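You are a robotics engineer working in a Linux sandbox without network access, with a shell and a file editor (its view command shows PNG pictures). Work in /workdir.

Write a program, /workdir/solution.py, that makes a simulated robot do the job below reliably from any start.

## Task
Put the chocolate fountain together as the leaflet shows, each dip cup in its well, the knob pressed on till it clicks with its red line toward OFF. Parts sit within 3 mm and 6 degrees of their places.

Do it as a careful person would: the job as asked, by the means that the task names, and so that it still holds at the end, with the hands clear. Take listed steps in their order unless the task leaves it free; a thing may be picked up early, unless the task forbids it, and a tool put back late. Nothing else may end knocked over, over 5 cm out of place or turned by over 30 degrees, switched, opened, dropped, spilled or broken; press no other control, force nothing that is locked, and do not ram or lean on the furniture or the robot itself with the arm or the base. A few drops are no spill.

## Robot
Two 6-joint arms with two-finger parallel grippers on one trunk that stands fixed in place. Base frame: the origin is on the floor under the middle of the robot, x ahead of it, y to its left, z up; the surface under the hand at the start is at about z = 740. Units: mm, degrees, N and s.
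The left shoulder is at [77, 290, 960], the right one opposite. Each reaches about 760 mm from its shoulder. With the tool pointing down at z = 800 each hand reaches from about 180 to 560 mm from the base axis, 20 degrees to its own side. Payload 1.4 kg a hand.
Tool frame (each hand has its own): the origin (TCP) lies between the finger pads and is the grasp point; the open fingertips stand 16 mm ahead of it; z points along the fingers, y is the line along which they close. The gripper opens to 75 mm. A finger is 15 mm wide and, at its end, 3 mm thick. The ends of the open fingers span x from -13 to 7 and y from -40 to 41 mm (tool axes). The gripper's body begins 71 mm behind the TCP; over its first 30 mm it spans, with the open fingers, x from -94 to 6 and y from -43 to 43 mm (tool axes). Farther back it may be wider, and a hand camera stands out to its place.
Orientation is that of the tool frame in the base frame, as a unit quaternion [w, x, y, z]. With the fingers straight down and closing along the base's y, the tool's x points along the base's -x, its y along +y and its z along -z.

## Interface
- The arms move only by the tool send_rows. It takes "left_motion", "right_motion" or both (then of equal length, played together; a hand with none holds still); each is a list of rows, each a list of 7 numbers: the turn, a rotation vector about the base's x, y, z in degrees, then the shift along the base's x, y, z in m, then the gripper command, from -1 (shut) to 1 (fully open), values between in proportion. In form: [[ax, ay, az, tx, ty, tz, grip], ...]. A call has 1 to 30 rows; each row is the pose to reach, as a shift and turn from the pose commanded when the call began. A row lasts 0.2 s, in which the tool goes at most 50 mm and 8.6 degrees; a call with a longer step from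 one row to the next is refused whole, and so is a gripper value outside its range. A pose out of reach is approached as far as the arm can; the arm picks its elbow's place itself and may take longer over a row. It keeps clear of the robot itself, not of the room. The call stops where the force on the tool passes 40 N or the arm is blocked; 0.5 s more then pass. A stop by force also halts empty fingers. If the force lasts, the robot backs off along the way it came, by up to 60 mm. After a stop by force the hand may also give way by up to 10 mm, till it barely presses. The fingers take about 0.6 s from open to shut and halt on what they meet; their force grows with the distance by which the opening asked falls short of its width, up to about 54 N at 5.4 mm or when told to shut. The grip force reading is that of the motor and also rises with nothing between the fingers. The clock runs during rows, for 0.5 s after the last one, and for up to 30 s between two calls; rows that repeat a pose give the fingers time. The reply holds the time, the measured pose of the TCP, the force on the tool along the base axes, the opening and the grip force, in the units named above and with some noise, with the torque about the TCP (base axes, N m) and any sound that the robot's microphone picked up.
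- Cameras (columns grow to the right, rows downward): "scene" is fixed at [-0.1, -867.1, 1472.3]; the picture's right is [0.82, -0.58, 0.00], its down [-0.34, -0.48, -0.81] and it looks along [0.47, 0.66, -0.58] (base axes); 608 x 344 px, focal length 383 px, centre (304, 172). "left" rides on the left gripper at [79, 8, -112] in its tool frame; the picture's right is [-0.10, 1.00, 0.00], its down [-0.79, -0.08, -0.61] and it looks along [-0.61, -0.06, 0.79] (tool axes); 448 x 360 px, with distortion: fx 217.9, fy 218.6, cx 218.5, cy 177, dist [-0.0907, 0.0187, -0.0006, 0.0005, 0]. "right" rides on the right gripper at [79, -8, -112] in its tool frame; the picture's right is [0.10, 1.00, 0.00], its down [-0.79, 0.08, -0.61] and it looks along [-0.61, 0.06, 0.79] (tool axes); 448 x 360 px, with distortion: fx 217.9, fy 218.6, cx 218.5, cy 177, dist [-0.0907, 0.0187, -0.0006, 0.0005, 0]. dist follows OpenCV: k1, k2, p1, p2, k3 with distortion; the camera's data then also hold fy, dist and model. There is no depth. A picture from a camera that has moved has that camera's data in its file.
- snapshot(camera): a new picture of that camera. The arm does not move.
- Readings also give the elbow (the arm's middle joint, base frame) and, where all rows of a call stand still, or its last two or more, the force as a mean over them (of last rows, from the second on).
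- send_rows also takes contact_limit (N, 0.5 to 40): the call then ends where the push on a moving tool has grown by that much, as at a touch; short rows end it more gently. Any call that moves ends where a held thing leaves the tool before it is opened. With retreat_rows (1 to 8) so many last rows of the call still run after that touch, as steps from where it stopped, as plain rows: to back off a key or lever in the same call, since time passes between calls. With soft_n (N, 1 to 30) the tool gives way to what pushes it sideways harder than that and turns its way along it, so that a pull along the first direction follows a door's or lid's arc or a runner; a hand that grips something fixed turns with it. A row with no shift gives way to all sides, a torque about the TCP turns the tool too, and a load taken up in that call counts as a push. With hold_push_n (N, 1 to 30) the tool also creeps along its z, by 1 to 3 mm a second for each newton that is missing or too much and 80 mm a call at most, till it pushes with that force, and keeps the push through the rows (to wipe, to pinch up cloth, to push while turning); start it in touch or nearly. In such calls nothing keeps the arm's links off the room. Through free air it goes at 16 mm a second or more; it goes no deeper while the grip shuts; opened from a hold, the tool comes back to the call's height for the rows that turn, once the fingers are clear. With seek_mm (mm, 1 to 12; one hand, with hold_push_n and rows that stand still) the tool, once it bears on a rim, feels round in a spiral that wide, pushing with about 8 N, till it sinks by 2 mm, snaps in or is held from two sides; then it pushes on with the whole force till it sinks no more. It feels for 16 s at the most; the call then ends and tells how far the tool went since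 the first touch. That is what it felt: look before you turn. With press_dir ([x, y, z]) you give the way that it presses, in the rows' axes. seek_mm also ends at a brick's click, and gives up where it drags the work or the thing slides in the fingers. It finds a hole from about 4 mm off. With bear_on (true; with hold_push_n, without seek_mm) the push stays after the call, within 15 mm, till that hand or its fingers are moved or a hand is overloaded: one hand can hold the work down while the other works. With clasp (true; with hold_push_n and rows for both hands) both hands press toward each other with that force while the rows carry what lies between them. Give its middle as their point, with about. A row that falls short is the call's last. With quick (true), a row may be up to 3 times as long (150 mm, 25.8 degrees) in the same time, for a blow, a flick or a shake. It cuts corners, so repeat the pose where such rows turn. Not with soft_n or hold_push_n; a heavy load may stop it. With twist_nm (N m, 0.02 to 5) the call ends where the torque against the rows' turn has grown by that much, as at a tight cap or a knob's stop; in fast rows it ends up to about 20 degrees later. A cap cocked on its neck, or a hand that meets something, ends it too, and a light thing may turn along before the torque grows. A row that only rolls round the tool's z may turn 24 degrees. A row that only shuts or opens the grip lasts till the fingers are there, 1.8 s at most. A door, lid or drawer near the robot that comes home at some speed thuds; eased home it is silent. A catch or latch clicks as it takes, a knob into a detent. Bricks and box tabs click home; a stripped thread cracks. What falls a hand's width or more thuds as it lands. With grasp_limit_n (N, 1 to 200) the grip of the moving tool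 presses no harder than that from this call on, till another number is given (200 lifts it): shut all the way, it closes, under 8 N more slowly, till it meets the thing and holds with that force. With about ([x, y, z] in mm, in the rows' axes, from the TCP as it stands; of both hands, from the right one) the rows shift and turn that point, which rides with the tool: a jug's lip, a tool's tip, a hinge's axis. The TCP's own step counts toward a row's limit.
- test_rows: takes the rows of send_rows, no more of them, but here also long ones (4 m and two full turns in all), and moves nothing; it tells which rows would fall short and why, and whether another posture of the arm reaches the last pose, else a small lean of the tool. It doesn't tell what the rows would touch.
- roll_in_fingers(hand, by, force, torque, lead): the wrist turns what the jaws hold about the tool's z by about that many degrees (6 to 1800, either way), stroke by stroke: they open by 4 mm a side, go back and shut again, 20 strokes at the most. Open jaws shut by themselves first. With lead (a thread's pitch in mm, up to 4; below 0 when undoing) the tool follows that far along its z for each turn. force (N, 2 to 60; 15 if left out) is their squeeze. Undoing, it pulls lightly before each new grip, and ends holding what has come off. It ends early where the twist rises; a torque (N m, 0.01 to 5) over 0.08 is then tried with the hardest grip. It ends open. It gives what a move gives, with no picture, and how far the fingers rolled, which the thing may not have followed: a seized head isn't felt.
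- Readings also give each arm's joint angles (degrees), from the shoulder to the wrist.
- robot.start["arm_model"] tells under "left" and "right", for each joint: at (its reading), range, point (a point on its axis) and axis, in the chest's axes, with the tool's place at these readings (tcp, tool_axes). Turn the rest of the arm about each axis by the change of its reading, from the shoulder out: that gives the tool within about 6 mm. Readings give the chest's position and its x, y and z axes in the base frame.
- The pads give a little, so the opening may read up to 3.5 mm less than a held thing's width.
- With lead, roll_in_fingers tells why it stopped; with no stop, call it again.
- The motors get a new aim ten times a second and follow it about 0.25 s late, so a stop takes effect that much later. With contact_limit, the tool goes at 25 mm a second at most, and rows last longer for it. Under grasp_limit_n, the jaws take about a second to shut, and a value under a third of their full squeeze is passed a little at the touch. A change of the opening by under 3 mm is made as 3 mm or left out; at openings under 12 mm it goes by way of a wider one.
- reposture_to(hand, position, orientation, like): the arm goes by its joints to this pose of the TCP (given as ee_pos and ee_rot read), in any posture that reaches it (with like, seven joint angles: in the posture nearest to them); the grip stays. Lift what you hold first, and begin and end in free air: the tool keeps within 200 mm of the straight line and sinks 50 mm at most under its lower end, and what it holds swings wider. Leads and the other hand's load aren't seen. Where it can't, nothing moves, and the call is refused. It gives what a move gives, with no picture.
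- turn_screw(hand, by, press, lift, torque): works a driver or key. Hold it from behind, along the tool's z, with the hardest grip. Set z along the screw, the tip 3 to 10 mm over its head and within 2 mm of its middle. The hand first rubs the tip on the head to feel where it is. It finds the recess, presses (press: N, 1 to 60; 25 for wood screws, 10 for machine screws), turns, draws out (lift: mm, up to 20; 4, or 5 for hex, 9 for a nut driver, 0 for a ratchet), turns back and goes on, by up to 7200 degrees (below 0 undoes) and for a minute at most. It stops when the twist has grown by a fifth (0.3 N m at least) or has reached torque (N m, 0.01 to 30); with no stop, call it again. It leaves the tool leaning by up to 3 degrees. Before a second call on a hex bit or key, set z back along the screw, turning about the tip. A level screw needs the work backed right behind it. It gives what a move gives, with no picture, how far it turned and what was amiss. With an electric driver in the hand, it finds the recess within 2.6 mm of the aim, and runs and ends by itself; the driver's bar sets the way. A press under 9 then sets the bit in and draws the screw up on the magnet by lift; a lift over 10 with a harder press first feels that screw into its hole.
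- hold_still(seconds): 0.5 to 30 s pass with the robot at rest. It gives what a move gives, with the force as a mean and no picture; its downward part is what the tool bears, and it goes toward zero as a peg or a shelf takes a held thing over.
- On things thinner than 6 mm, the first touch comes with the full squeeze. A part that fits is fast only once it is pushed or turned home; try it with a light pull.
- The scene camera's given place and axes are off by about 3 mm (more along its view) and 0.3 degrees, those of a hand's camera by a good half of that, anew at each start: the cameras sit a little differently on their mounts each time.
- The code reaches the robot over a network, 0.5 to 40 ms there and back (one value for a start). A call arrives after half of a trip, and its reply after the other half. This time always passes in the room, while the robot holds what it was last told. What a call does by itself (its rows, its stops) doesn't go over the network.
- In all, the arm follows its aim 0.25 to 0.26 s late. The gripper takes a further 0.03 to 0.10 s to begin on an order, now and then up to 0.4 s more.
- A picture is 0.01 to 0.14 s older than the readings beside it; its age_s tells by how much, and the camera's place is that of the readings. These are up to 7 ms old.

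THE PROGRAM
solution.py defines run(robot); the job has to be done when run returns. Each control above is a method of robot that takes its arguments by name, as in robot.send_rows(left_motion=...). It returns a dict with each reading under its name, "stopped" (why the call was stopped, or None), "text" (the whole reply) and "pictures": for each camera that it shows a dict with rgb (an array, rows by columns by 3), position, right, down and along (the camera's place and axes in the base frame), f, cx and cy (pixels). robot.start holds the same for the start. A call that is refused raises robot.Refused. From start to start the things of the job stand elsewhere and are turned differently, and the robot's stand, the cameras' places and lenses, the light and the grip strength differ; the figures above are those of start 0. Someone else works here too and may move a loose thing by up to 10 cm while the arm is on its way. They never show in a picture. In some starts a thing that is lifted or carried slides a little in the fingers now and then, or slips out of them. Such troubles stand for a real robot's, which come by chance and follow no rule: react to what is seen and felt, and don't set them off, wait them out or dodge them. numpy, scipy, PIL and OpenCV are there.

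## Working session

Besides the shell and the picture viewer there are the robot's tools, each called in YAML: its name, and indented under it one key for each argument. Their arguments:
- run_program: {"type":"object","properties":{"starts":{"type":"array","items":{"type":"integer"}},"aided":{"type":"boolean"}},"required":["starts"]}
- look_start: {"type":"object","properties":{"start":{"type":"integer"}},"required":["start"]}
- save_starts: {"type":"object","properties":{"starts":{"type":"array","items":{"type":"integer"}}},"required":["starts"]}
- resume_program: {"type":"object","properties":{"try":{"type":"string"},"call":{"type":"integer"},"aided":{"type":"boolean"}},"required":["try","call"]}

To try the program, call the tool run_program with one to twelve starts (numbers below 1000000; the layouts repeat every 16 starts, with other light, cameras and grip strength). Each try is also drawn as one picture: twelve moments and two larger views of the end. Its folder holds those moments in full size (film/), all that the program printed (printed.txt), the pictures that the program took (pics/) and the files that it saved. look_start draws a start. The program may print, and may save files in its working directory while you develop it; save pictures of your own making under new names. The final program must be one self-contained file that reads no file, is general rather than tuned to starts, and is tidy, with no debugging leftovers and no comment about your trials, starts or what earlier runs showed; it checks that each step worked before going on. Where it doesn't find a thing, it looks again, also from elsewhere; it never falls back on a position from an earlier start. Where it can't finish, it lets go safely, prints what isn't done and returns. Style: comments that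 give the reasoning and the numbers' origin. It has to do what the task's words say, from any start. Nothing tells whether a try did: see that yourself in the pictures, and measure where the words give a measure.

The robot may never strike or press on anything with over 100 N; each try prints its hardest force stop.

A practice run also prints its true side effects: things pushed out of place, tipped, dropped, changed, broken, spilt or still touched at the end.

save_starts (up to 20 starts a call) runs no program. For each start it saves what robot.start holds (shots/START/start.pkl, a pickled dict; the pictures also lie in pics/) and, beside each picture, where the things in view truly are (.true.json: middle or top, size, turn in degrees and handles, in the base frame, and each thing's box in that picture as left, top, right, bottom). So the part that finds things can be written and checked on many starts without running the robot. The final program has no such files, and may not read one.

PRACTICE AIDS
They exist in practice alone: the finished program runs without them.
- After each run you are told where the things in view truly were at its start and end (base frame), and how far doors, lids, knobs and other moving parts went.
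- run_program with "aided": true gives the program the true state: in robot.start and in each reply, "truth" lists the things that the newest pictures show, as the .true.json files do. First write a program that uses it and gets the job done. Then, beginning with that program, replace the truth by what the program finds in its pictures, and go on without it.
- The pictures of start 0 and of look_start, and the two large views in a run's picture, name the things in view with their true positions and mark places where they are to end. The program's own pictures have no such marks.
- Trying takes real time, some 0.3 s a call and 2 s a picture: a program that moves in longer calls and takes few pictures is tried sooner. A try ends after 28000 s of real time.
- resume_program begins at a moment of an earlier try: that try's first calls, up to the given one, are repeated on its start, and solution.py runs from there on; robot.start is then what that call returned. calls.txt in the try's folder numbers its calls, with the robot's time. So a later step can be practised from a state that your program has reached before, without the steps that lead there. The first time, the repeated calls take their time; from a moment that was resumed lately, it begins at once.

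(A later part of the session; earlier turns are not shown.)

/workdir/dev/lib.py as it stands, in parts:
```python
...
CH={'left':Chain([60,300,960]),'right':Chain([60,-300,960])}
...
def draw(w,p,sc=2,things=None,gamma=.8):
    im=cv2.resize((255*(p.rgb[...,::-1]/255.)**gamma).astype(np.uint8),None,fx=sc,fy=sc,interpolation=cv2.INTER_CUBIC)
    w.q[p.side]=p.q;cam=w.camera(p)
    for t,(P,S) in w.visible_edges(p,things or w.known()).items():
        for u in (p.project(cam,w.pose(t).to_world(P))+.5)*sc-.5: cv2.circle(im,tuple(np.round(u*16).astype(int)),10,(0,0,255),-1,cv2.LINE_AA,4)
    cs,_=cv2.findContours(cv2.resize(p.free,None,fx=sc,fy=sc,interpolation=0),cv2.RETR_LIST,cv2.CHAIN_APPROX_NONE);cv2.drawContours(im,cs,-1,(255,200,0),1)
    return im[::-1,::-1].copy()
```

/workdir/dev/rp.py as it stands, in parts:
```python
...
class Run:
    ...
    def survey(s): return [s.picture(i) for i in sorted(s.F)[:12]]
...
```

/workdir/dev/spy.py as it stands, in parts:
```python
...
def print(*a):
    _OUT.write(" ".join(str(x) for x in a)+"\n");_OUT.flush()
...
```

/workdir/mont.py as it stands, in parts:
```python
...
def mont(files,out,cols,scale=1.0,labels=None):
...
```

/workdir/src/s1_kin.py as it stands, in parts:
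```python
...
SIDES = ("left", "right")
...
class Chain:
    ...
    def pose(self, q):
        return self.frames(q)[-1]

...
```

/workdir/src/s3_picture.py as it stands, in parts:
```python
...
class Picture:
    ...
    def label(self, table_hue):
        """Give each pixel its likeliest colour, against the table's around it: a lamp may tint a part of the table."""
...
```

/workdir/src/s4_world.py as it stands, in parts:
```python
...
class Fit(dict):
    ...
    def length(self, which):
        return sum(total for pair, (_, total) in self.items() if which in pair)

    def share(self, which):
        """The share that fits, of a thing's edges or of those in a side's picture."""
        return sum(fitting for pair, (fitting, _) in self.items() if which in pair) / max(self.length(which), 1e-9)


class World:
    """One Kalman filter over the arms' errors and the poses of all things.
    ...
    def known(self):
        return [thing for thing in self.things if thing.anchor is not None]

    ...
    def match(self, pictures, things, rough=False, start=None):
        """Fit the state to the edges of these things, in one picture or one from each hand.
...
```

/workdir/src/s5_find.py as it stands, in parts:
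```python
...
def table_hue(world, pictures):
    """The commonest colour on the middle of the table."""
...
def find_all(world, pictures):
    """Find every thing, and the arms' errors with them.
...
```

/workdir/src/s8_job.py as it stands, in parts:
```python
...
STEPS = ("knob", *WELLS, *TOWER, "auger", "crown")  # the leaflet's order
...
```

```bash
cd /workdir && cat src/s3_picture.py
```

```text
# ---------------------------------------------------------------- pictures

# Logarithms of red/green, blue/green and brightness, less those of the table top, which takes
# out the light and each camera's cast: mean and spread, as sampled on the things themselves.
COLOURS = {"table": ((0.0, 0.0, -0.05), (0.05, 0.05, 0.35)),
           "pale": ((0.19, 0.13, 0.1), (0.06, 0.07, 0.5)),
           "dark": ((0.5, -0.01, -1.0), (0.12, 0.09, 0.4)),
           "wood": ((0.36, -0.18, 0.0), (0.06, 0.07, 0.3)),
           "teal": ((-0.8, 0.23, -0.7), (0.25, 0.07, 0.6)),
           "pink": ((0.76, 0.45, -0.2), (0.18, 0.09, 0.6)),
           "purple": ((0.47, 0.87, -0.7), (0.1, 0.16, 0.6)),
           "yellow": ((0.39, -1.05, -0.5), (0.1, 0.25, 0.6))}
LABELS = {colour: label for label, colour in enumerate(COLOURS)}
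TABLE, UNSEEN = LABELS["table"], -1


def camera_pose(data):
    axes = np.array([data["right"], data["down"], data["along"]], float).T
    return Pose(data["position"], Rotation.from_matrix(axes).as_matrix())


class Picture:
    """A hand camera's picture, with the joint angles at which it was taken."""

    def __init__(self, data, side, q, gap, mount):
        self.side, self.q, self.rgb = side, q, data["rgb"]
        self.focal = np.array([data["f"], data.get("fy", data["f"])])
        self.centre = np.array([data["cx"], data["cy"]]) - 0.5  # pixel middles are whole numbers here
        self.lens = data.get("dist", np.zeros(5))
        self.tone = cv2.GaussianBlur(self.rgb.astype(np.float32), (0, 0), 0.7)
        self.free = np.zeros(self.rgb.shape[:2], np.uint8)  # 1 where it shows neither its border nor a gripper
        self.free[4:-4, 4:-4] = 1
        self.blank_hand(mount, gap)
        logs = np.log(cv2.GaussianBlur(self.rgb.astype(np.float32), (0, 0), 0.8) + 10)
        self.hue = logs @ np.array([[1, 0, 1 / 3], [-1, -1, 1 / 3], [0, 1, 1 / 3]], np.float32)
        self.labels = None

    def label(self, table_hue):
        """Give each pixel its likeliest colour, against the table's around it: a lamp may tint a part of the table."""
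        hue = (self.hue - table_hue).astype(np.float32)
        for _ in range(2):
            warmth, paleness = hue[..., 0] - hue[..., 1], hue[..., 0] + hue[..., 1]
            weights = (self.free * np.exp(-(warmth / 0.25)**2 - (paleness / 0.12)**2))[..., None]
            sums = cv2.GaussianBlur(np.dstack([weights * hue[..., :2], weights])[::4, ::4], (0, 0), 5.0)
            hue[..., :2] -= cv2.resize(sums[..., :2] / (sums[..., 2:] + 0.05), self.free.shape[::-1])
        costs = [(((hue - mean) / spread)**2 + 2 * np.log(spread)).sum(-1)
                 for mean, spread in np.array(list(COLOURS.values()), np.float32)]
        self.labels = np.where(self.free, np.argmin(costs, axis=0), UNSEEN).astype(np.int8)

    def labels_at(self, camera, points):
        return lookup(self.labels, self.project(camera, points))

    def project(self, camera, points):
        x, y, z = np.moveaxis(camera.to_local(points), -1, 0)
        z = np.maximum(z, np.hypot(x, y) / 2.5 + 1e-6)  # what lies beside or behind lands outside the picture
        x, y = x / z, y / z
        k1, k2, p1, p2, k3 = self.lens
        square = x * x + y * y
        gain = 1 + square * (k1 + square * (k2 + square * k3)) + 2 * (p2 * x + p1 * y)
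        return np.stack([(x * gain + square * p2) * self.focal[0] + self.centre[0],
                         (y * gain + square * p1) * self.focal[1] + self.centre[1]], -1)

    def blank_hand(self, camera, gap):
        """Mark what a gripper covers as unseen. `camera` is this picture's, in that gripper's tool frame."""
        cover = np.zeros_like(self.free)
        rail = np.array(list(itertools.product((7, -94), (-45, 45), (-60, -100))))
        for corners in (finger_points(gap, 1), finger_points(gap, -1), rail):
            if camera.to_local(corners)[:, 2].max() > 0:
                cv2.fillConvexPoly(cover, cv2.convexHull(np.round(self.project(camera, corners)).astype(np.int32)), 1)
        self.free[cv2.dilate(cover, np.ones((7, 7), np.uint8)) > 0] = 0

    def shows(self, pixels):
        return lookup(self.free, pixels) > 0

    def find_edges(self, pixels, normals, reach):
        """How far along each normal the nearest clear edge lies, and how clear it is (0 to 1)."""
        offsets = np.arange(-np.ceil(reach.max()) - 1, np.ceil(reach.max()) + 1.1, 0.25)
        across = (pixels[:, None] + normals[:, None] * offsets[:, None]).astype(np.float32)
        along = (normals[:, None, ::-1] * [-1, 1]).astype(np.float32)
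        profile = sum(cv2.remap(self.tone, across + step * along, None, cv2.INTER_CUBIC,
                                borderMode=cv2.BORDER_REPLICATE) for step in (-1, 0, 1)) / 3
        profile /= profile.mean(1, keepdims=True) / 2 + 60  # the offset keeps the grain of dark areas from counting
        slope = np.linalg.norm(profile[:, 4:] - profile[:, :-4], axis=-1)
        before, here, after, offsets = slope[:, :-2], slope[:, 1:-1], slope[:, 2:], offsets[3:-3]
        peaks = here * ((here >= before) & (here > after) & (np.abs(offsets) <= reach[:, None]))
        best = np.arange(len(pixels)), (peaks * np.exp(-1.4 * (offsets / reach[:, None])**2)).argmax(1)
        bend = np.minimum(before[best] - 2 * here[best] + after[best], -1e-9)
        between = np.clip(0.5 * (before[best] - after[best]) / bend, -1, 1)
        return offsets[best[1]] + 0.25 * between, np.clip((peaks[best] - 0.025) / 0.1, 0, 1)

    def grain(self):
        """The direction across the edges at each pixel, as a complex number of twice that angle; 0 where it is plain."""
        tone = np.log(self.tone + 30)
        slope = cv2.Sobel(tone, -1, 1, 0) + 1j * cv2.Sobel(tone, -1, 0, 1)
        grain = self.free * (slope**2).sum(-1) / ((np.abs(slope)**2).sum(-1) + 0.1)
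        return np.dstack([grain.real, grain.imag]).astype(np.float32)

    def find_outline(self, colour, pixels, normals, reach):
        """Like find_edges, but only for a thing's outline against the table, which can be told from far off."""
        outward = np.where(((pixels - pixels.mean(0)) * normals).sum(1) < 0, -1.0, 1.0)[:, None]
        normals, offsets = normals * outward, np.arange(-24.0, 25.0)
        outermost = (pixels @ normals.T).max(0) - (pixels * normals).sum(1) < 1.0
        labels = lookup(self.labels, pixels[:, None] + normals[:, None] * offsets[:, None])
        inside, outside = (sliding_window_view(labels == LABELS[name], 4, axis=1).mean(2) for name in (colour, "table"))
        steps, offsets = inside[:, :-5] * outside[:, 5:], offsets[4:-4]
        best = np.arange(len(pixels)), (steps * np.exp(-0.2 * (offsets / reach[:, None])**2)
                                        * (np.abs(offsets) <= reach[:, None])).argmax(1)
        return offsets[best[1]] * outward[:, 0], (steps[best] > 0.5) * outermost


def lookup(image, pixels):
    """The image's values at these pixels; outside it, those of its border."""
    index = (pixels + 0.5).astype(np.int32)
    return image[index[..., 1].clip(0, image.shape[0] - 1), index[..., 0].clip(0, image.shape[1] - 1)]
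```

```bash
cd /workdir && cat mont.py; python3 - <<'EOF'
import cv2,numpy as np
d='runs/053_start202/pics/'
fs=['002_left','006_left','009_left','013_left','016_left','019_left']
ims=[cv2.imread(d+f+'.png')[::-1,::-1] for f in fs]
cv2.imwrite('/tmp/a.png',np.vstack([np.hstack(ims[:3]),np.hstack(ims[3:])]))
EOF
cat dev/rp.py; cat dev/off.py | head -50
```

```text
import sys,cv2,numpy as np
def mont(files,out,cols,scale=1.0,labels=None):
    ims=[cv2.imread(f) if isinstance(f,str) else f for f in files]
    ims=[cv2.resize(i,None,fx=scale,fy=scale,interpolation=cv2.INTER_CUBIC if scale>1 else cv2.INTER_AREA) for i in ims]
    h=max(i.shape[0] for i in ims);w=max(i.shape[1] for i in ims)
    rows=(len(ims)+cols-1)//cols
    M=np.zeros((rows*h,cols*w,3),np.uint8)
    for k,i in enumerate(ims):
        i=i.copy()
        if labels: cv2.putText(i,str(labels[k]),(3,14),0,0.45,(0,255,255),1)
        M[k//cols*h:k//cols*h+i.shape[0],k%cols*w:k%cols*w+i.shape[1]]=i
    cv2.imwrite(out,M)
if __name__=='__main__':
    mont(sys.argv[4:],sys.argv[1],int(sys.argv[2]),float(sys.argv[3]),[f.split('/')[-1] for f in sys.argv[4:]])
from lib import *
import io,contextlib
from PIL import Image
_TN=TN
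class Run:
    def __init__(s,name):
        s.dir=f'/workdir/runs/{name}';s.L=pickle.load(open(s.dir+'/calls.pkl','rb'))
        F=[f for f in sorted(glob.glob(s.dir+'/pics/*.png'),key=lambda f:int(f.split('/')[-1].split('_')[0])) if not f.split('/')[-1].startswith('000')]
        s.F=dict(zip([i for i,c in enumerate(s.L) if c[0]=='snapshot'],F));s.start=s.L[0][2];s.i=0
        s.mounts={sd:Pose(*p) for sd,p in s.start['mounts'].items()} if 'mounts' in s.start else {sd:read_pose(s.start,sd).inverse()@camera_pose(s.start['pictures'][sd]) for sd in SIDES}
    def data(s,i):
        sd=s.L[i][1]['camera'];d=dict(s.L[i][2]['pictures'][sd]);d['rgb']=np.array(Image.open(s.F[i]).convert('RGB'));return sd,d
    def last(s,i):
        while s.L[i][0]=='snapshot':i-=1
        return s.L[i][2]
    def picture(s,i):
        sd,d=s.data(i);p=Picture(d,sd,CH[sd].solve(camera_pose(d)@s.mounts[sd].inverse()),s.last(i)[sd+'_finger_gap'],s.mounts[sd]);p.call=i;return p
    def truth(s,i): return s.L[i][2].get('truth') or []
    def survey(s): return [s.picture(i) for i in sorted(s.F)[:12]]
    def truths(s,upto=19): return truths([{'truth':c[2].get('truth')} for c in s.L[:upto]])
    def replay(s,cb=None,upto=1e9):
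        w=World(CH,s.mounts,("base","holder","leaflet")+STEPS);by={int(t.slot[0]):t for t in w.things}
        def pic(i):
            p=s.picture(i);o=opposite(p.side);p.blank_hand(w.hand(o).inverse()@w.camera(p),s.last(i)[o+'_finger_gap']);return p
        def dec(a):
            if isinstance(a,list):return [dec(x) for x in a]
            if isinstance(a,tuple) and a and isinstance(a[0],str):
                return by[a[1]] if a[0]=='T' else pic(a[1]) if a[0]=='P' else tuple(dec(a[1])) if a[0]=='U' else Pose(a[1],a[2])
            return a
        for n,i,a,k in pickle.load(open(s.dir+'/events.pkl','rb')):
            if i>upto:break
            if n=='state':w.state,w.spread,w.q,w.looked=a[0].copy(),a[1].astype(float),dict(a[2]),dict(a[3]);continue
            if n=='q':w.q=dict(a);continue
            a=dec(a)
            with contextlib.redirect_stdout(io.StringIO()):r=getattr(w,n)(*a,**{x:dec(y) for x,y in k.items()})
            for p in a[0] if n=='track' and cb else ():cb(w,p,r)
        return w
def tiles(name,calls,out='../v/a.png',cols=3,sc=2,scale=.6,crop=None):
    R=Run(name);o=[]
    def cb(w,p,r):
        if p.call in calls:
            im=draw(w,p,sc);o.append(im if crop is None else im[crop[1]*sc:crop[3]*sc,crop[0]*sc:crop[2]*sc])
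    R.replay(cb,max(calls));mont(o,out,cols,scale,sorted(calls))
if __name__=='__main__':
    tiles(sys.argv[1],[int(a) for a in sys.argv[2:]])
import sys,pickle,numpy as np,cv2
sys.path.insert(0,'/workdir')
from mont import mont
from scipy.spatial.transform import Rotation as Rot
def load(run): return pickle.load(open(f'/workdir/runs/{run}/log.pkl','rb'))
def quat(q): return Rot.from_quat([q[1],q[2],q[3],q[0]]).as_matrix()
class Cam:
    def __init__(s,pic):
        s.p=np.array(pic['position'],float)
        M=np.array([pic['right'],pic['down'],pic['along']],float).T
        u,_,v=np.linalg.svd(M);s.R=u@v
        s.fx=pic['f'];s.fy=pic.get('fy',pic['f']);s.cx=pic["cx"]-.5;s.cy=pic["cy"]-.5;s.d=np.array(pic.get('dist',[0]*5),float)
        s.rgb=pic['rgb']
    def proj(s,P):
        c=(np.asarray(P,float)-s.p)@s.R
        z=np.maximum(c[...,2],1e-3);x=c[...,0]/z;y=c[...,1]/z
        r2=np.minimum(x*x+y*y,4);k1,k2,p1,p2,k3=s.d
        g=1+r2*(k1+r2*(k2+r2*k3))
        return np.stack([s.fx*(x*g+2*p1*x*y+p2*(r2+2*x*x))+s.cx,s.fy*(y*g+p1*(r2+2*y*y)+2*p2*x*y)+s.cy],-1)
    def ray(s,uv):
        uv=np.asarray(uv,float)
        K=np.array([[s.fx,0,s.cx],[0,s.fy,s.cy],[0,0,1]])
        n=cv2.undistortPointsIter(uv.reshape(-1,1,2),K,s.d,None,None,(3,30,1e-9)).reshape(uv.shape)
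        d=np.concatenate([n,np.ones(n.shape[:-1]+(1,))],-1)@s.R.T
        return d/np.linalg.norm(d,axis=-1,keepdims=True)
def circ(c,r,z,n=48):
    a=np.linspace(0,2*np.pi,n,endpoint=False)
    return np.stack([c[0]+r*np.cos(a),c[1]+r*np.sin(a),np.full(n,z)],-1)
def poly(im,uv,col,sc=1,closed=True):
    if np.abs(uv).max()<5000: cv2.polylines(im,[(((uv+.5)*sc-.5)*16).astype(np.int32)],closed,col,1,cv2.LINE_AA,4)
```

View /tmp/a.png

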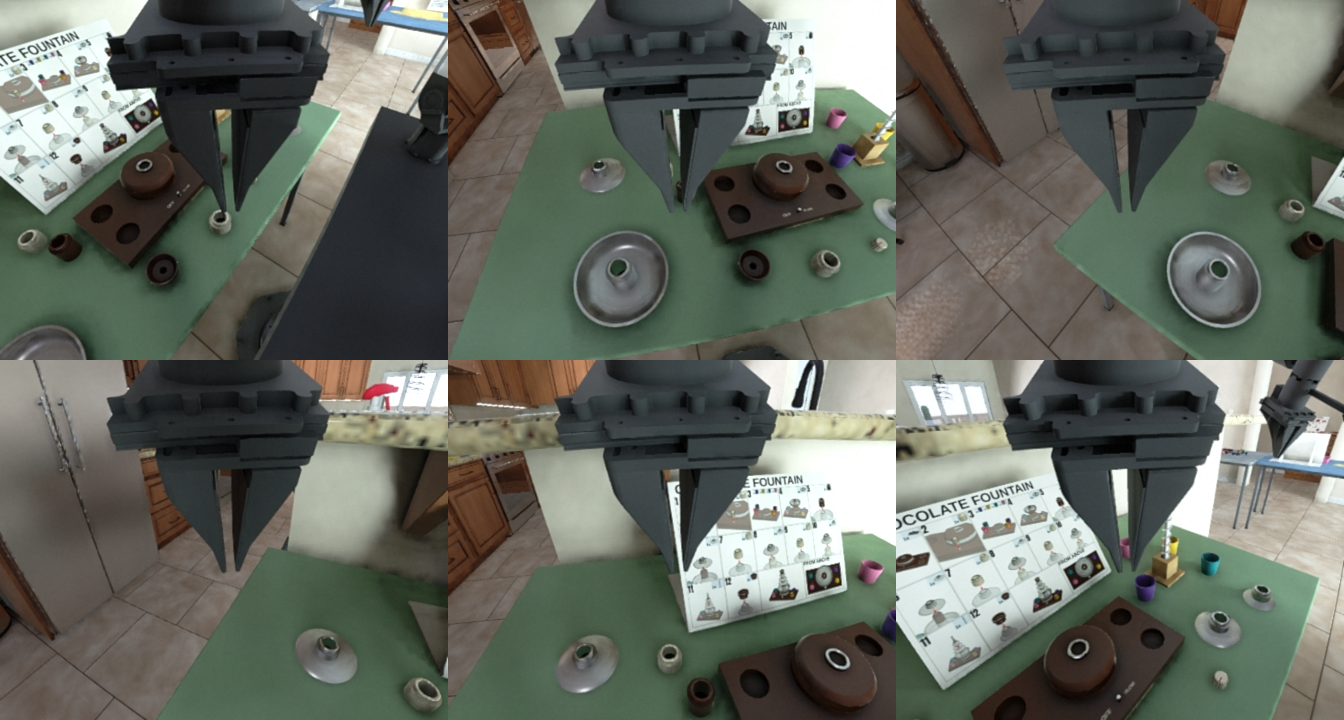

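```bash
cd /workdir && cat src/s4_world.py src/s5_find.py
```

```text
# --------------------------------------------------------------- estimator

class Thing:
    """A thing in the room. Its pose is `anchor`, nudged by its six numbers of the state.

    The anchor is given in its carrier's frame: the room (None), a hand's side or another thing.
    """

    def __init__(self, name, slot):
        self.name, self.kind, self.slot = name, KINDS[name], slot
        self.anchor = self.carrier = None
        self.mark = None  # of the knob: degrees from its own x to its red line


class Fit(dict):
    """For each side's picture and each thing in it: the length of its edges that fit, and of all (in 4 pixels)."""

    def length(self, which):
        return sum(total for pair, (_, total) in self.items() if which in pair)

    def share(self, which):
        """The share that fits, of a thing's edges or of those in a side's picture."""
        return sum(fitting for pair, (fitting, _) in self.items() if which in pair) / max(self.length(which), 1e-9)


class World:
    """One Kalman filter over the arms' errors and the poses of all things.

    The hands are read up to a centimetre and some degrees from where they are,
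    while the parts have about a millimetre of play. So each picture is matched
    edge by edge to the shapes above, which tells both where the things are and
    how the readings err.
    """

    FOOT_DOUBT = (7.0, 1.0)    # mm and degrees by which an arm's foot may differ from the model
    LINK_DOUBT = (2.0, 0.7)    # the same for each link
    JOINT_DOUBT = 3.0          # degrees by which a joint's zero may be off
    SAG_DOUBT = 2.0            # degrees a pitch joint gives under an arm reaching 500 mm
    MOUNT_DOUBT = (1.5, 0.25)  # the hand camera's mount
    REST_DOUBT = (0.7, 0.2)    # what the model leaves over; it changes with the posture
    EDGE_DOUBT = 1.0           # pixels, for an edge point with no other within 4 pixels
    JOINT_AXES = (2, 1, 1, 1, 2, 0)

    def __init__(self, chains, mounts, names):
        self.chains, self.mounts = chains, mounts
        self.q = dict.fromkeys(SIDES, np.zeros(6))  # the joint readings now, and at the last look
        self.looked = self.q.copy()
        self.counter = 630.0  # x of the counter's edge
        doubts = []

        def slot(values):
            doubts.extend(values)
            return np.arange(len(doubts) - len(values), len(doubts))

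        link_doubts = np.tile(np.repeat(self.LINK_DOUBT, 3), (7, 1))
        link_doubts[0] = np.repeat(self.FOOT_DOUBT, 3)
        link_doubts[np.arange(1, 7), np.add(self.JOINT_AXES, 3)] = self.JOINT_DOUBT
        self.links = {side: np.array([slot(row) for row in link_doubts]) for side in SIDES}
        self.sag = {side: slot([self.SAG_DOUBT] * 3) for side in SIDES}
        self.mount = {side: slot(np.repeat(self.MOUNT_DOUBT, 3)) for side in SIDES}
        self.rest = {side: slot(np.repeat(self.REST_DOUBT, 3)) for side in SIDES}
        self.things = [Thing(name, slot(np.zeros(6))) for name in names]
        self.state, self.spread = np.zeros(len(doubts)), np.diag(np.square(doubts))

    def __getitem__(self, name):
        return next(thing for thing in self.things if thing.name == name)

    def known(self):
        return [thing for thing in self.things if thing.anchor is not None]

    def put(self, thing, anchor, doubt, carrier=None):
        """Start a thing's estimate afresh."""
        thing.anchor, thing.carrier = anchor, carrier
        self.state[thing.slot] = self.spread[thing.slot] = self.spread[:, thing.slot] = 0.0
        self.loosen(thing.slot, doubt)

    def loosen(self, slot, doubt):
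        """Add doubt: for each number of the slot, or along each row of a matrix."""
        ways = np.diag(doubt) if np.ndim(doubt) == 1 else doubt
        self.spread[np.ix_(slot, slot)] += ways.T @ ways

    def fading(self, side, q):
        """The share of the last look's leftover error that holds at these joint angles: it fades over some 20 degrees."""
        return np.exp(-np.linalg.norm(q - self.looked[side]) / 20.0)

    def note_look(self, side):
        slot, kept = self.rest[side], self.fading(side, self.q[side])
        self.state[slot] *= kept
        self.spread[slot] *= kept
        self.spread[:, slot] *= kept
        self.loosen(slot, np.repeat(self.REST_DOUBT, 3) * np.sqrt(1 - kept**2))
        self.looked[side] = self.q[side]

    # Each frame comes with its effect: the twist it makes for a change of the state.

    def nudge(self, pose, effect, slot, share=1.0):
        pose, effect = pose.nudged(share * self.state[slot]), effect.copy()
        effect[:, slot] += share * pose.leverage()
        return pose, effect

    def link_frames(self, side, q):
        """Where the links truly are at these readings, and the load on each pitch joint."""
        chain = self.chains[side]
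        slopes = np.radians(np.cumsum(q[1:4]) - [90.0, 90.0 + chain.STRAIGHT, 90.0])
        spans = np.cos(slopes) * [chain.UPPER, chain.FORE, chain.WRIST + 60.0]  # out to the hand's mass
        loads = np.cumsum(spans[::-1])[::-1] / 500.0
        errors = self.state[self.links[side]]
        errors[2:5, 4] += loads * self.state[self.sag[side]]
        return chain.frames(q, errors), loads

    def joints_for(self, side, pose, rounds=3):
        """The joint readings at which the hand truly has this pose."""
        chain = self.chains[side]
        q = chain.solve(pose)
        for _ in range(rounds):
            true = self.link_frames(side, q)[0][-1].nudged(self.fading(side, q) * self.state[self.rest[side]])
            q = chain.solve(pose @ true.inverse() @ chain.pose(q))
        return q

    def hand_frame(self, side, q=None):
        q = self.q[side] if q is None else q
        frames, loads = self.link_frames(side, q)
        effect = np.zeros((6, len(self.state)))
        for frame, slot in zip(frames, self.links[side]):
            effect[:, slot] = frame.leverage()
        effect[:, self.sag[side]] = effect[:, self.links[side][2:5, 4]] * loads
        return self.nudge(frames[-1], effect, self.rest[side], self.fading(side, q))

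    def camera_frame(self, side, q=None):
        hand, effect = self.hand_frame(side, q)
        return self.nudge(hand @ self.mounts[side], effect, self.mount[side])

    def frame(self, thing):
        if thing.carrier is None:
            return self.nudge(thing.anchor, np.zeros((6, len(self.state))), thing.slot)
        pose, effect = self.hand_frame(thing.carrier) if thing.carrier in SIDES else self.frame(thing.carrier)
        return self.nudge(pose @ thing.anchor, effect, thing.slot)

    def pose(self, thing):
        return self.frame(thing)[0]

    def hand(self, side):
        return self.hand_frame(side)[0]

    def camera(self, picture):
        return self.camera_frame(picture.side, picture.q)[0]

    def solids(self, without=()):
        """Every known thing's solids with their poses."""
        poses = [(thing, self.pose(thing)) for thing in self.known() if thing not in without]
        return [(solid, pose @ solid.pose) for thing, pose in poses for solid in thing.kind.solids]

    def hidden(self, points, eye, solids):
        rays, hidden = unit(eye - points), np.zeros(len(points), bool)
        for solid, pose in solids:
            hidden |= solid.hides(pose.to_local(points), rays @ pose.R)
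        return hidden

    def visible_edges(self, picture, things):
        """For each thing, the edge points that the picture should show and their steps, in its frame."""
        camera, solids, edges = self.camera(picture), self.solids(), {}
        for thing in things:
            if thing.name == "leaflet":  # its print has too many false edges; it is only kept clear of
                continue
            pose = self.pose(thing)
            lines = [(solid.pose.to_world(points), steps @ solid.pose.R.T) for solid in thing.kind.solids
                     for points, steps in solid.edges((pose @ solid.pose).to_local(camera.p))]
            points, steps = (np.vstack(part) for part in zip(*lines))
            keep = picture.shows(picture.project(camera, pose.to_world(points)))
            keep[keep] = ~self.hidden(pose.to_world(points[keep]), camera.p, solids)
            if keep.sum() >= 8:
                edges[thing] = points[keep], steps[keep]
        return edges

    def drawn(self, picture, thing, points, steps):
        """Where a thing's edge points lie in the picture, their normals, and how much edge each stands for."""
        camera, pose = self.camera(picture), self.pose(thing)
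        pixels = picture.project(camera, pose.to_world(points))
        strides = picture.project(camera, pose.to_world(points + steps)) - pixels
        return pixels, unit(strides[:, ::-1] * [-1, 1]), np.minimum(np.linalg.norm(strides, axis=1) / 4.0, 1.0)

    def pixel_rows(self, picture, thing, points, normals):
        """How far each of the thing's points moves along its normal in the picture, per unit of the state."""
        (camera, camera_effect), (pose, effect) = self.camera_frame(picture.side, picture.q), self.frame(thing)
        points = pose.to_world(points)
        moves = picture.project(camera, points + 0.01 * np.eye(3)[:, None]) - picture.project(camera, points)
        gradient = (moves * normals).sum(-1).T / 0.01
        return np.c_[gradient, np.radians(np.cross(points, gradient))] @ (effect - camera_effect)

    def weigh_in(self, prior, rows, misses, weights, tolerance):
        """Set the state from the prior and these measurements, with outliers weighed down.

        Returns the spread that goes with it.
        """
        misses, trust = misses + rows @ (self.state - prior), weights
        for softness in (4.0, 2.0, 1.0, 1.0):
            trust = weights / (1 + ((misses - rows @ (self.state - prior)) / (softness * tolerance))**2)
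            spread = np.linalg.solve(np.eye(len(prior)) + self.spread @ (rows.T * trust) @ rows, self.spread)
            self.state = prior + spread @ rows.T @ (trust * misses)
        return (spread + spread.T) / 2

    def match(self, pictures, things, rough=False, start=None):
        """Fit the state to the edges of these things, in one picture or one from each hand.

        A rough fit goes by their outlines against the table alone, and reaches three times as far.
        With a start, a state that is known to be near, only the edges next to that are taken.
        """
        self.q.update({picture.side: picture.q for picture in pictures})
        for side in SIDES:
            self.note_look(side)
        prior, spread, fit = self.state.copy(), self.spread, Fit()
        self.state = prior if start is None else start
        edges = [(picture, *seen) for picture in pictures for seen in self.visible_edges(picture, things).items()]
        scale, most = 3.0 if rough else 1.0, 7.0 if start is None else 3.0
        for least in (3.0, 2.0, 1.5, 1.5) if edges else ():
            found = []
            for picture, thing, (points, steps) in edges:
                pixels, normals, lengths = self.drawn(picture, thing, points, steps)
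                rows = self.pixel_rows(picture, thing, points, normals)
                reach = np.clip(2.5 * np.sqrt(np.abs(((rows @ spread) * rows).sum(1))), least * scale, most * scale)
                misses, clear = (picture.find_outline(thing.kind.colour, pixels, normals, reach) if rough
                                 else picture.find_edges(pixels, normals, reach))
                fit[picture.side, thing] = lengths @ ((np.abs(misses) < scale) * np.minimum(2.5 * clear, 1)), lengths.sum()
                found.append((rows, misses, clear * lengths / (scale * self.EDGE_DOUBT)**2))
            spread = self.weigh_in(prior, *(np.concatenate(part) for part in zip(*found)), 0.6 * scale)
        self.spread = spread
        return fit

    def search(self, pictures, things, slot, ways):
        """The state, changed in this slot by up to about twice these ways, that best lays the edges along the pictures' grain.

        Random changes are tried, and then more like the best of them, on an ever less blurred grain.
        """
        state, pixels = self.state, []
        for picture in pictures:
            edges, drawings = self.visible_edges(picture, things), []
            for way in (*ways, np.zeros(6)):
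                self.state = state.copy()
                self.state[slot] += way
                drawings.append([np.concatenate(part) for part in
                                 zip(*(self.drawn(picture, thing, *edges[thing]) for thing in edges))])
            if edges:
                at, normals, lengths = drawings.pop()
                doubled = (normals @ [1, 1j])**2 * lengths
                pixels.append((picture, at, np.array([drawing[0] - at for drawing in drawings]), np.c_[doubled.real, doubled.imag]))
        rng, best = np.random.default_rng(0), np.vstack([np.eye(len(ways)), -np.eye(len(ways))]) * np.sqrt(len(ways))
        for blur in (4.0, 4.0, 3.0, 2.0, 1.5, 1.0, 1.0):
            tries = rng.multivariate_normal(best.mean(0), np.cov(best.T) + 0.003 * np.eye(len(ways)), 500)
            scores = -0.1 * (tries**2).sum(1)
            for picture, at, moves, wanted in pixels:
                grain = cv2.GaussianBlur(picture.grain, (0, 0), blur) * np.sqrt(blur)
                scores += (lookup(grain, at + np.tensordot(tries, moves, 1)) * wanted).sum((1, 2))
            best = tries[np.argsort(-scores)[:40]]
        self.state, state = state, state.copy()
        state[slot] += best[0] @ ways
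        return state

    def track(self, pictures, suspects):
        """Match all things, and where that goes badly, see whether something has jumped.

        The suspects are sides, whose arms may err more than was thought, and things that may
        have shifted, each with the ways in which it can. A jump has to fit clearly better,
        except for an arm near its full reach, which often falls short of its readings.
        """
        self.q.update({picture.side: picture.q for picture in pictures})
        for side in SIDES:
            self.note_look(side)
        prior = self.state.copy(), self.spread.copy()
        fit = self.match(pictures, self.known())
        for suspect, ways in suspects:
            stretched = suspect in SIDES and self.q[suspect][2] < 45
            if fit.length(suspect) < 6 or fit.share(suspect) > 0.75 and not stretched:
                continue
            slot = self.rest[suspect] if suspect in SIDES else suspect.slot
            shown = [picture for picture in pictures if picture.side == suspect or suspect not in SIDES]
            start = self.search(shown, [thing for thing in self.known() if suspect in (thing, thing.carrier, *SIDES)], slot, ways)
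            kept, (self.state, self.spread) = (self.state, self.spread), (array.copy() for array in prior)
            self.loosen(slot, ways)
            loosened = self.state.copy(), self.spread.copy()
            other = self.match(pictures, self.known(), start=start)
< truncated lines 283-293 >
....state, self.spread), []
        for anchor in anchors:
            self.state, self.spread = (array.copy() for array in before)
            self.put(thing, anchor, doubt, thing.carrier)
            fits.append((self.match(pictures, [thing]).share(thing), anchor, self.state, self.spread))
        share, thing.anchor, self.state, self.spread = max(fits, key=lambda fit: fit[0])
        return share

    def local(self, thing):
        """The thing's pose in its carrier's frame."""
        return thing.anchor.nudged(self.state[thing.slot])

    def grip_doubt(self, part):
        """The ways in which a held part can slide between the pads or swing about their line, each by about 1 mm."""
        x, y, z = self.local(part).R  # the tool's axes in the part's frame
        # The knob is too small for its lean to be seen well, and the auger's foot is far from the fingers.
        turns = np.array([y, np.cross(y, UP) / 3]) / (30.0 if part.kind.radius > 15 else 200.0)
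        return np.block([[np.array([x, y / 4, z]), np.zeros((3, 3))],
                         [np.cross(part.kind.grip_height * UP, turns), np.degrees(turns)]])


# ----------------------------------------------------------------- finding

CELL = 3.0  # mm between the places of the table that are tried
AREA = np.stack(np.meshgrid(np.arange(200, 860, CELL), np.arange(-780, 700, CELL), [TABLE_Z],
                            indexing="ij"), -1)[:, :, 0]  # all that either hand can reach, and a margin
ON_TABLE = np.array([1.0, 1.0, 0.0, 0.0, 0.0, 0.0])  # a standing thing can only be elsewhere in x and y


def table_hue(world, pictures):
    """The commonest colour on the middle of the table."""
    points = AREA[30:170:4, 100:420:4].reshape(-1, 3)
    pixels = [picture.project(world.camera(picture), points) for picture in pictures]
    hues = np.vstack([lookup(picture.hue, at[picture.shows(at)]) for picture, at in zip(pictures, pixels)])
    hue = np.median(hues, axis=0)
    for reach in (0.15, 0.1, 0.06):
        hue = np.median(hues[np.linalg.norm((hues - hue)[:, :2], axis=1) < reach], axis=0)
    return hue


def outline_scores(picture, camera, kind, places):
    """How well a round part standing at each place explains the colours, from 0 to 1.

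    Seen from the camera, each of its rings covers a disc of the table. Just inside
    the outline of these discs has to be the part's colour, just outside the table's.
    """
    rings = np.vstack([solid.corners for solid in kind.solids])
    height = camera.p[2] - places[0, 2]
    growth = height / (height - rings[:, 1])
    angles = np.linspace(0, 2 * np.pi, 20, endpoint=False)
    ways = np.c_[np.cos(angles), np.sin(angles), 0 * angles]
    away = (places - camera.p) * [1, 1, 0]
    ahead = (away @ ways.T)[..., None]
    outermost = (ahead * (growth - 1) + rings[:, 0] * growth).argmax(-1)[..., None]
    outline = places[:, None] + away[:, None] * (growth[outermost] - 1) + ways * (rings[:, 0] * growth)[outermost]
    margin = ways * (2.4 + 0.03 * kind.radius) * np.hypot(1, ahead / height)
    outside, inside, deeper = (picture.labels_at(camera, outline + side * margin) for side in (1.2, -1, -2.2))
    own, seen = LABELS[kind.colour], (outside != UNSEEN) & (inside != UNSEEN)
    fits = (inside == own) * (0.5 + 0.5 * (deeper == own)) * (outside != own) * (0.6 + 0.4 * (outside == TABLE))
    shares = (fits * seen).sum(1) / np.maximum(seen.sum(1), 0.8 * len(ways))
    return shares if kind.colour in ("pale", "dark") else np.sqrt(shares)  # nothing else has a cup's colour


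def sightings(world, picture, kind, places):
    """The places, with their scores, at which the picture seems to show a part of this kind."""
    camera = world.camera(picture)
    # Farther off, or from lower down, parts are too small or hide each other.
    range_limit = 2.2 * (camera.p[2] - TABLE_Z - 0.7 * kind.height)
    places = places[np.einsum("ij,ij->i", places - camera.p, places - camera.p) < range_limit**2]
    places = places[picture.labels_at(camera, places + [-0.6 * kind.radius, 0, 3]) == LABELS[kind.colour]]
    for y in (-0.7, 0.7):
        places = places[picture.labels_at(camera, places + [0, y * kind.radius, kind.height / 3]) != TABLE]
    beside = places[:, None] + np.array([(0, 1, 0), (0, -1, 0), (-1, 0, 0)]) * (kind.radius + 10)
    places = places[(picture.labels_at(camera, beside) == TABLE).any(1)]
    found = []
    scores = outline_scores(picture, camera, kind, places) if len(places) else np.zeros(1)
    while scores.max() > 0.5:
        near = np.linalg.norm(places - places[scores.argmax()], axis=1) < kind.radius + 10
        top = near & (scores > scores.max() - 0.1)
        found.append((places[top].mean(0), scores.max()))
        scores[near] = 0
    return found


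def vacant(world, picture, thing):
    """Whether the picture shows bare table where most of this thing should be."""
    camera, pose = world.camera(picture), world.pose(thing)
    points = pose.to_world([(x * thing.kind.radius, y * thing.kind.radius, thing.kind.height / 4)
                            for x, y in itertools.product((-0.5, -0.2, 0.2, 0.5), repeat=2)])
    labels = picture.labels_at(camera, points[~world.hidden(points, camera.p, world.solids([thing]))])
    return (labels == TABLE).sum() > len(points) / 2


def find_round_parts(world, pictures, things):
    """Put each of these things where most pictures agree that it stands, if anywhere.

    The best supported go first, so that two parts alike in colour don't claim one place.
    """
    places = AREA.reshape(-1, 3)
    for thing in things:
        thing.anchor = thing.mark = None
    offers, solids = [], world.solids([thing for thing in world.things if thing.carrier in (None, *SIDES)])
    for kind in {thing.kind for thing in things}:
        found = [(place, score) for picture in pictures for place, score in sightings(world, picture, kind, places)
                 if not world.hidden(place[None] + kind.height / 2 * UP, world.camera(picture).p, solids)[0]]
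        for place, _ in found:
            spots, scores = zip(*(other for other in found if np.linalg.norm(other[0] - place) < 15))
            offers.append((((np.array(scores) - 0.4)**2).sum(), kind, np.mean(spots, axis=0)))
    for support, kind, place in sorted(offers, key=lambda offer: -offer[0]):
        waiting = [thing for thing in things if thing.kind is kind and thing.anchor is None]
        probe = place[None] + 5 * UP
        room = min((solid.distance(pose.to_local(probe))[0] for solid, pose in world.solids()), default=np.inf)
        if waiting and support > 0.04 and room > 0.6 * kind.radius:
            world.put(waiting[0], Pose(place), 6 * ON_TABLE)
            print(waiting[0].name[:6], round(support, 2))  #dbg


def colour_map(world, pictures, colour, height):
    """For each cell of the area, the share of the pictures that show this colour at this height."""
    votes, views = np.zeros(AREA.shape[:2], np.float32), np.full(AREA.shape[:2], 0.01, np.float32)
    for picture in pictures:
        labels = picture.labels_at(world.camera(picture), AREA + height * UP)
        votes += labels == LABELS[colour]
        views += labels != UNSEEN
    return votes / views


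def find_rectangle(shares, depth, width, yaws, sides):
    """The pose at which a rectangle best covers a colour map, and a score up to 1.

    `sides` lists the outward directions of the sides along which the colour has to end.
    """
    band = max(10.0, depth / 6)  # so wide a strip inside each side is compared with one outside
    reach = int((np.hypot(depth, width) / 2 + band) / CELL)
    cells = np.moveaxis(np.mgrid[-reach:reach + 1, -reach:reach + 1], 0, -1) * CELL
    best = None, 0.0
    for yaw in yaws:
        local = cells @ about_z(yaw)[:2, :2]
        beyond = np.abs(local) - [depth / 2, width / 2]
        kernel = np.zeros(cells.shape[:2], np.float32)
        for side in sides:
            facing = (local @ side > 0) & (beyond @ np.abs(side[::-1]) < 0)
            for sign in (1, -1):
                strip = facing & (np.abs(sign * (beyond @ np.abs(side)) - band / 2) < band / 2)
                kernel -= sign * strip / strip.sum() / len(sides)
        scores = cv2.filter2D(shares, -1, kernel, borderType=cv2.BORDER_REPLICATE)
        if scores.max() > best[1]:
            best = Pose(AREA.reshape(-1, 3)[scores.argmax()], about_z(yaw)), scores.max()
    return best


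def find_square_thing(world, pictures, thing):
    """Put the base, the auger's holder or the leaflet where it shows, if anywhere."""
    around = np.array([(-1, 0), (0, 1), (0, -1), (1, 0)])
    shares = colour_map(world, pictures, thing.kind.colour, 20 if thing.name == "base" else 4)
    if thing.name == "base":
        pose, score = find_rectangle(shares, *PLATE[:2], range(-90, 90, 2), around)
    elif thing.name == "holder":
        pose, score = find_rectangle(shares, 80, 80, range(-45, 45, 5), around)
    else:  # of the leaflet only a strip along its foot is sought; it faces the robot
        pose, score = find_rectangle(shares, 30, 420, range(-30, 31, 2), around[:3])
        pose = pose and pose @ Pose([-15, 0, 0])
    print(thing.name, round(score, 2))  #dbg
    if score < 0.2:
        return
    if thing.name == "base" and thing.anchor:  # it has been moved, but hardly turned right round
        pose = pose @ Pose([0, 0, 0], about_z(180 * (pose.R[:, 0] @ thing.anchor.R[:, 0] < 0)))
    elif thing.name == "base":  # the plate looks the same both ways round, but the housing's steel ring is off its middle
        steel = colour_map(world, pictures, "pale", HOUSING_TOP)
        apart = np.linalg.norm(AREA[:, :, None] - pose.to_world([[HOUSING_X, 0, 0], [-HOUSING_X, 0, 0]]), axis=-1)
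        rings = [steel[np.abs(apart[..., way] - 13) < 5].mean() for way in (0, 1)]
        print("steel", np.round(rings, 2) * 100)  #dbg
        pose = pose @ Pose([0, 0, 0], about_z(180 * np.argmax(rings)))
    world.put(thing, pose, 6 * ON_TABLE + [0, 0, 0, 0, 0, 2])


def match_each(world, pictures, things=None, rough=False):
    """Match these things, or all, in one picture after the other. Returns the fits together."""
    total = Fit()
    for index, picture in enumerate(pictures):
        fit = world.match([picture], world.known() if things is None else things, rough)
        total.update({(index, thing): lengths for (_, thing), lengths in fit.items()})
    return total


def find_all(world, pictures):
    """Find every thing, and the arms' errors with them.

    At first the pictures disagree by centimetres. The base is found all the same; fitting to
    it brings them near enough for the small parts, and fitting to these does the rest.
    """
    start, round_parts = world.spread.copy(), [thing for thing in world.things[3:] if thing.name != "auger"]
    for stage in range(3):
        world.spread = start.copy()  # the same pictures must not count twice
        for thing in world.things:
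            thing.anchor = None
        for thing in world.things[:3 if stage else 1]:
            find_square_thing(world, pictures, thing)
        find_round_parts(world, pictures, round_parts if stage else [])
        match_each(world, pictures, rough=stage < 2)
        if HOOK: HOOK(stage)  #dbg
HOOK = None  #dbg


def counter_edge(data):
    """How far ahead the granite counter over the table's far part begins, from the scene camera's picture.

    The picture is laid out flat at the height of the counter's underside. Its edge is where, all
    along a line, the colour changes and a speckle sets in; of lines nearly as good, the nearest is safest.
    """
    if data["position"][2] < COUNTER_Z + 200:  # from its own height it shows no depth: give it much room
        return 630.0
    ahead = np.arange(540.0, 860.0, 4.0)
    grid = np.stack(np.meshgrid(ahead, np.arange(-480, 480, 8.0), [COUNTER_Z], indexing="ij"), -1)[:, :, 0]
    local = camera_pose(data).to_local(grid)
    pixels = (local[..., :2] / local[..., 2:] * data["f"] + [data["cx"], data["cy"]] - 0.5).astype(np.float32)
    tone = cv2.remap(np.log(data["rgb"].astype(np.float32) + 20), pixels, None, cv2.INTER_LINEAR, borderValue=[np.nan] * 3)
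    strips = tone.reshape(len(ahead), -1, 10, 3)
    colour, speckle = np.median(strips, 2), np.median(np.abs(np.diff(strips.mean(-1))), 2) + 0.005
    colour = 4 * colour - 3 * colour.mean(-1, keepdims=True)  # its own upper edge differs in brightness only

    def evidence(row):
        step = np.linalg.norm(colour[row + 1:row + 3].mean(0) - colour[row - 2:row].mean(0), axis=-1)
        onset = np.log(1.5 * speckle[row + 1:row + 16].mean(0) / speckle[row - 10:row - 1].mean(0))
        terms = np.sqrt(step.clip(0, 0.9) * onset.clip(0.6, 1.5))  # so the leaflet's print, strong in a few strips, loses
        return np.nansum(terms) / max(np.isfinite(terms).sum(), 6)  # a few strips alone prove little

    scores = np.array([evidence(row) for row in range(10, len(ahead) - 16)])
    return ahead[10 + np.argmax(scores >= 0.92 * scores.max())]


def red_line(picture, camera, knob):
    """The direction of the knob's red line in the knob's frame, and its doubt (degrees). None if unseen.

    The line runs from the middle of the top to its rim. It is drawn in all directions,
    and a little off the middle, and compared with the redness of the top's pixels.
    From 200 mm straight above that is good to about half a degree.
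    """
    top = knob @ Pose(UP * RED_LINE_Z)
    elevation, distance = unit(top.to_local(camera.p))[2], np.linalg.norm(camera.p - top.p)
    rim = picture.project(camera, top.to_world([about_z(angle)[:, 0] * 11.0 for angle in range(0, 360, 15)]))
    mask = cv2.fillConvexPoly(np.zeros_like(picture.free), np.round(rim * 16).astype(np.int32), 1, shift=4)
    if elevation < 0.35 or len(rows) < 30 or not picture.shows(picture.project(camera, top.p)):
        return None
    rgb = picture.rgb[rows, columns].astype(float)
    red = (rgb[:, 0] * np.median(rgb[:, 1] / (rgb[:, 0] + 1)) - rgb[:, 1]) / (rgb[:, 0] + 10)
    red = unit(red.clip(-0.2 * red.max()) - red.clip(-0.2 * red.max()).mean())
    stroke = np.array(list(itertools.product(np.linspace(1.3, 8.7, 11), (-0.55, 0.0, 0.55), [0.0])))

    def likeness(guess):
        pixels = picture.project(camera, top.to_world(stroke @ about_z(guess[0]).T + [*guess[1:], 0]))
        drawn = np.exp(-cdist(np.c_[columns, rows], pixels, "sqeuclidean") / (2 * 0.65**2)).sum(1)
        return unit(drawn - drawn.mean()) @ red

    first = max(itertools.product(range(0, 360, 15), (-1.2, 0, 1.2), (-1.2, 0, 1.2)), key=likeness)
    fit = minimize(lambda guess: (guess[1:]**2).sum() * 0.0003 - likeness(guess), first, method="Nelder-Mead",
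                   options={"initial_simplex": first + np.r_[[[0, 0, 0]], np.diag([4, 0.4, 0.4])], "xatol": 0.03})
    print("  line", fit.x, round(-fit.fun, 2), round(elevation, 2))  #dbg
    return (fit.x[0], 0.6 / elevation**2 * max(1.0, distance / 200)**2) if -fit.fun > 0.65 else None
```

```bash
cd /workdir/dev && export OMP_NUM_THREADS=1 OPENBLAS_NUM_THREADS=1 && cat > y1.py <<'EOF'
from rp import *
R=Run(sys.argv[1]);w=World(CH,R.mounts,("base","holder","leaflet")+STEPS);P=R.survey()
for sd in SIDES:
    own=[p for p in P if p.side==sd];h=table_hue(w,own);print(sd,h)
    for p in own:p.label(h)
import lib
def hook(stage):
    o=[draw(w,p,1) for p in P if p.side==sys.argv[2]]
    mont(o,'/tmp/st%d.png'%stage,3,1.0)
find_all.__globals__['HOOK']=hook
find_all(w,P)
for t in w.known():print(t.name,w.pose(t).p[:2])
for sd in SIDES:print(sd,np.array([w.state[s] for s in w.links[sd]]),w.state[w.sag[sd]],w.state[w.mount[sd]])
for p in P:
    f=w.match([p],w.known());print(p.side,round(f.share(p.side),2),[(t.name[:6],round(float(f.share(t)),2)) for t in w.known() if f.length(t)>10])
EOF
python3 y1.py 053_start202 left | tail -48 | cut -c1-230; python3 -c "
import cv2,numpy as np
cv2.imwrite('/tmp/a.png',np.vstack([cv2.imread('/tmp/st%d.png'%k) for k in (0,2)]))"
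```

```text
basin 0.72
short  0.72
small  0.72
pink c 0.69
crown 0.48
long s 0.43
base [498.02  28.77]
holder [ 584.28 -284.6 ]
leaflet [674.08  16.43]
knob [ 342.78 -133.93]
teal cup [ 502.43 -377.91]
pink cup [ 731.05 -286.22]
purple cup [ 568.04 -185.34]
yellow cup [ 640.36 -385.07]
basin [384.17 330.88]
long sleeve [355.2  114.29]
large tier [643.72 376.92]
short sleeve [618.29 226.93]
medium tier [ 393.63 -217.22]
short sleeve [332.68  15.95]
small tier [ 356.93 -360.61]
crown [351.64 152.49]
left [[ 16.56 -17.26  -0.94  -0.24  -2.47  -0.2 ]
 [ -0.35  -0.53  -0.07   0.36   0.19  -1.8 ]
 [ -0.27  -0.5    0.06   0.72   1.02   0.23]
 [ -0.23  -0.5   -0.04  -0.2    1.33  -0.01]
 [ -0.09  -0.49  -0.24  -0.08   0.7   -0.09]
 [ -0.03  -0.54  -0.24  -0.06  -0.01   0.02]
 [ -0.03  -0.41  -0.17  -0.96  -0.12   0.11]] [1.12 0.52 0.46] [-0.23 -0.06 -0.04 -0.02  0.01  0.02]
right [[-8.01 14.23 -0.04 -0.01 -0.49  0.07]
 [ 0.02 -0.13 -0.01  0.05 -0.02  0.55]
 [ 0.17 -0.12  0.07 -0.18 -0.86  0.04]
 [-0.02 -0.11 -0.03 -0.04 -0.14 -0.19]
 [ 0.09 -0.11  0.02  0.09 -0.35 -0.12]
 [ 0.07 -0.12  0.02  0.09 -0.02 -1.94]
 [ 0.07 -0.15  0.03  1.63 -0.03 -0.13]] [1.14 0.19 0.34] [-0.08 -0.02  0.04  0.   -0.02  0.  ]
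left 0.36 [('base', 0.3), ('basin', 0.94), ('long s', 0.47), ('short ', 0.82), ('short ', 0.2), ('crown', 0.05)]
right 0.91 [('holder', 0.91), ('teal c', 0.97), ('pink c', 0.98), ('purple', 0.98), ('yellow', 0.99), ('medium', 0.88), ('small ', 0.86)]
left 0.48 [('base', 0.27), ('holder', 0.54), ('knob', 0.51), ('pink c', 0.41), ('purple', 0.29), ('yellow', 0.55), ('basin', 0.92), ('long s', 0.41), ('large ', 0.8), ('medium', 0.33), ('short ', 0.31), ('crown', 0.17)]
right 0.79 [('base', 0.94), ('holder', 1.0), ('knob', 0.51), ('teal c', 0.92), ('yellow', 0.89), ('long s', 0.4), ('large ', 0.34), ('short ', 0.28), ('medium', 0.91), ('short ', 0.68), ('small ', 0.93), ('crown', 0.92)]
left 0.71 [('base', 0.33), ('basin', 0.93), ('large ', 0.78), ('short ', 0.82), ('crown', 0.04)]
right 0.83 [('base', 0.95), ('holder', 0.77), ('knob', 0.19), ('purple', 0.97), ('basin', 0.49), ('medium', 0.91), ('short ', 0.62)]
left 0.81 [('large ', 0.86), ('short ', 0.73)]
right 0.68 [('base', 0.92), ('basin', 0.49), ('long s', 0.45), ('large ', 0.43), ('short ', 0.23), ('crown', 0.77)]
left 0.44 [('base', 0.24), ('pink c', 0.41), ('purple', 0.24), ('large ', 0.84), ('short ', 0.67)]
right 0.79 [('base', 0.91), ('holder', 0.58), ('pink c', 0.61), ('purple', 0.97), ('yellow', 0.99), ('short ', 0.2)]
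left 0.29 [('base', 0.22), ('holder', 0.45), ('knob', 0.47), ('teal c', 0.35), ('purple', 0.35), ('yellow', 0.4), ('medium', 0.27), ('small ', 0.32)]
right 0.85 [('holder', 0.62), ('pink c', 1.0), ('yellow', 0.96)]
```

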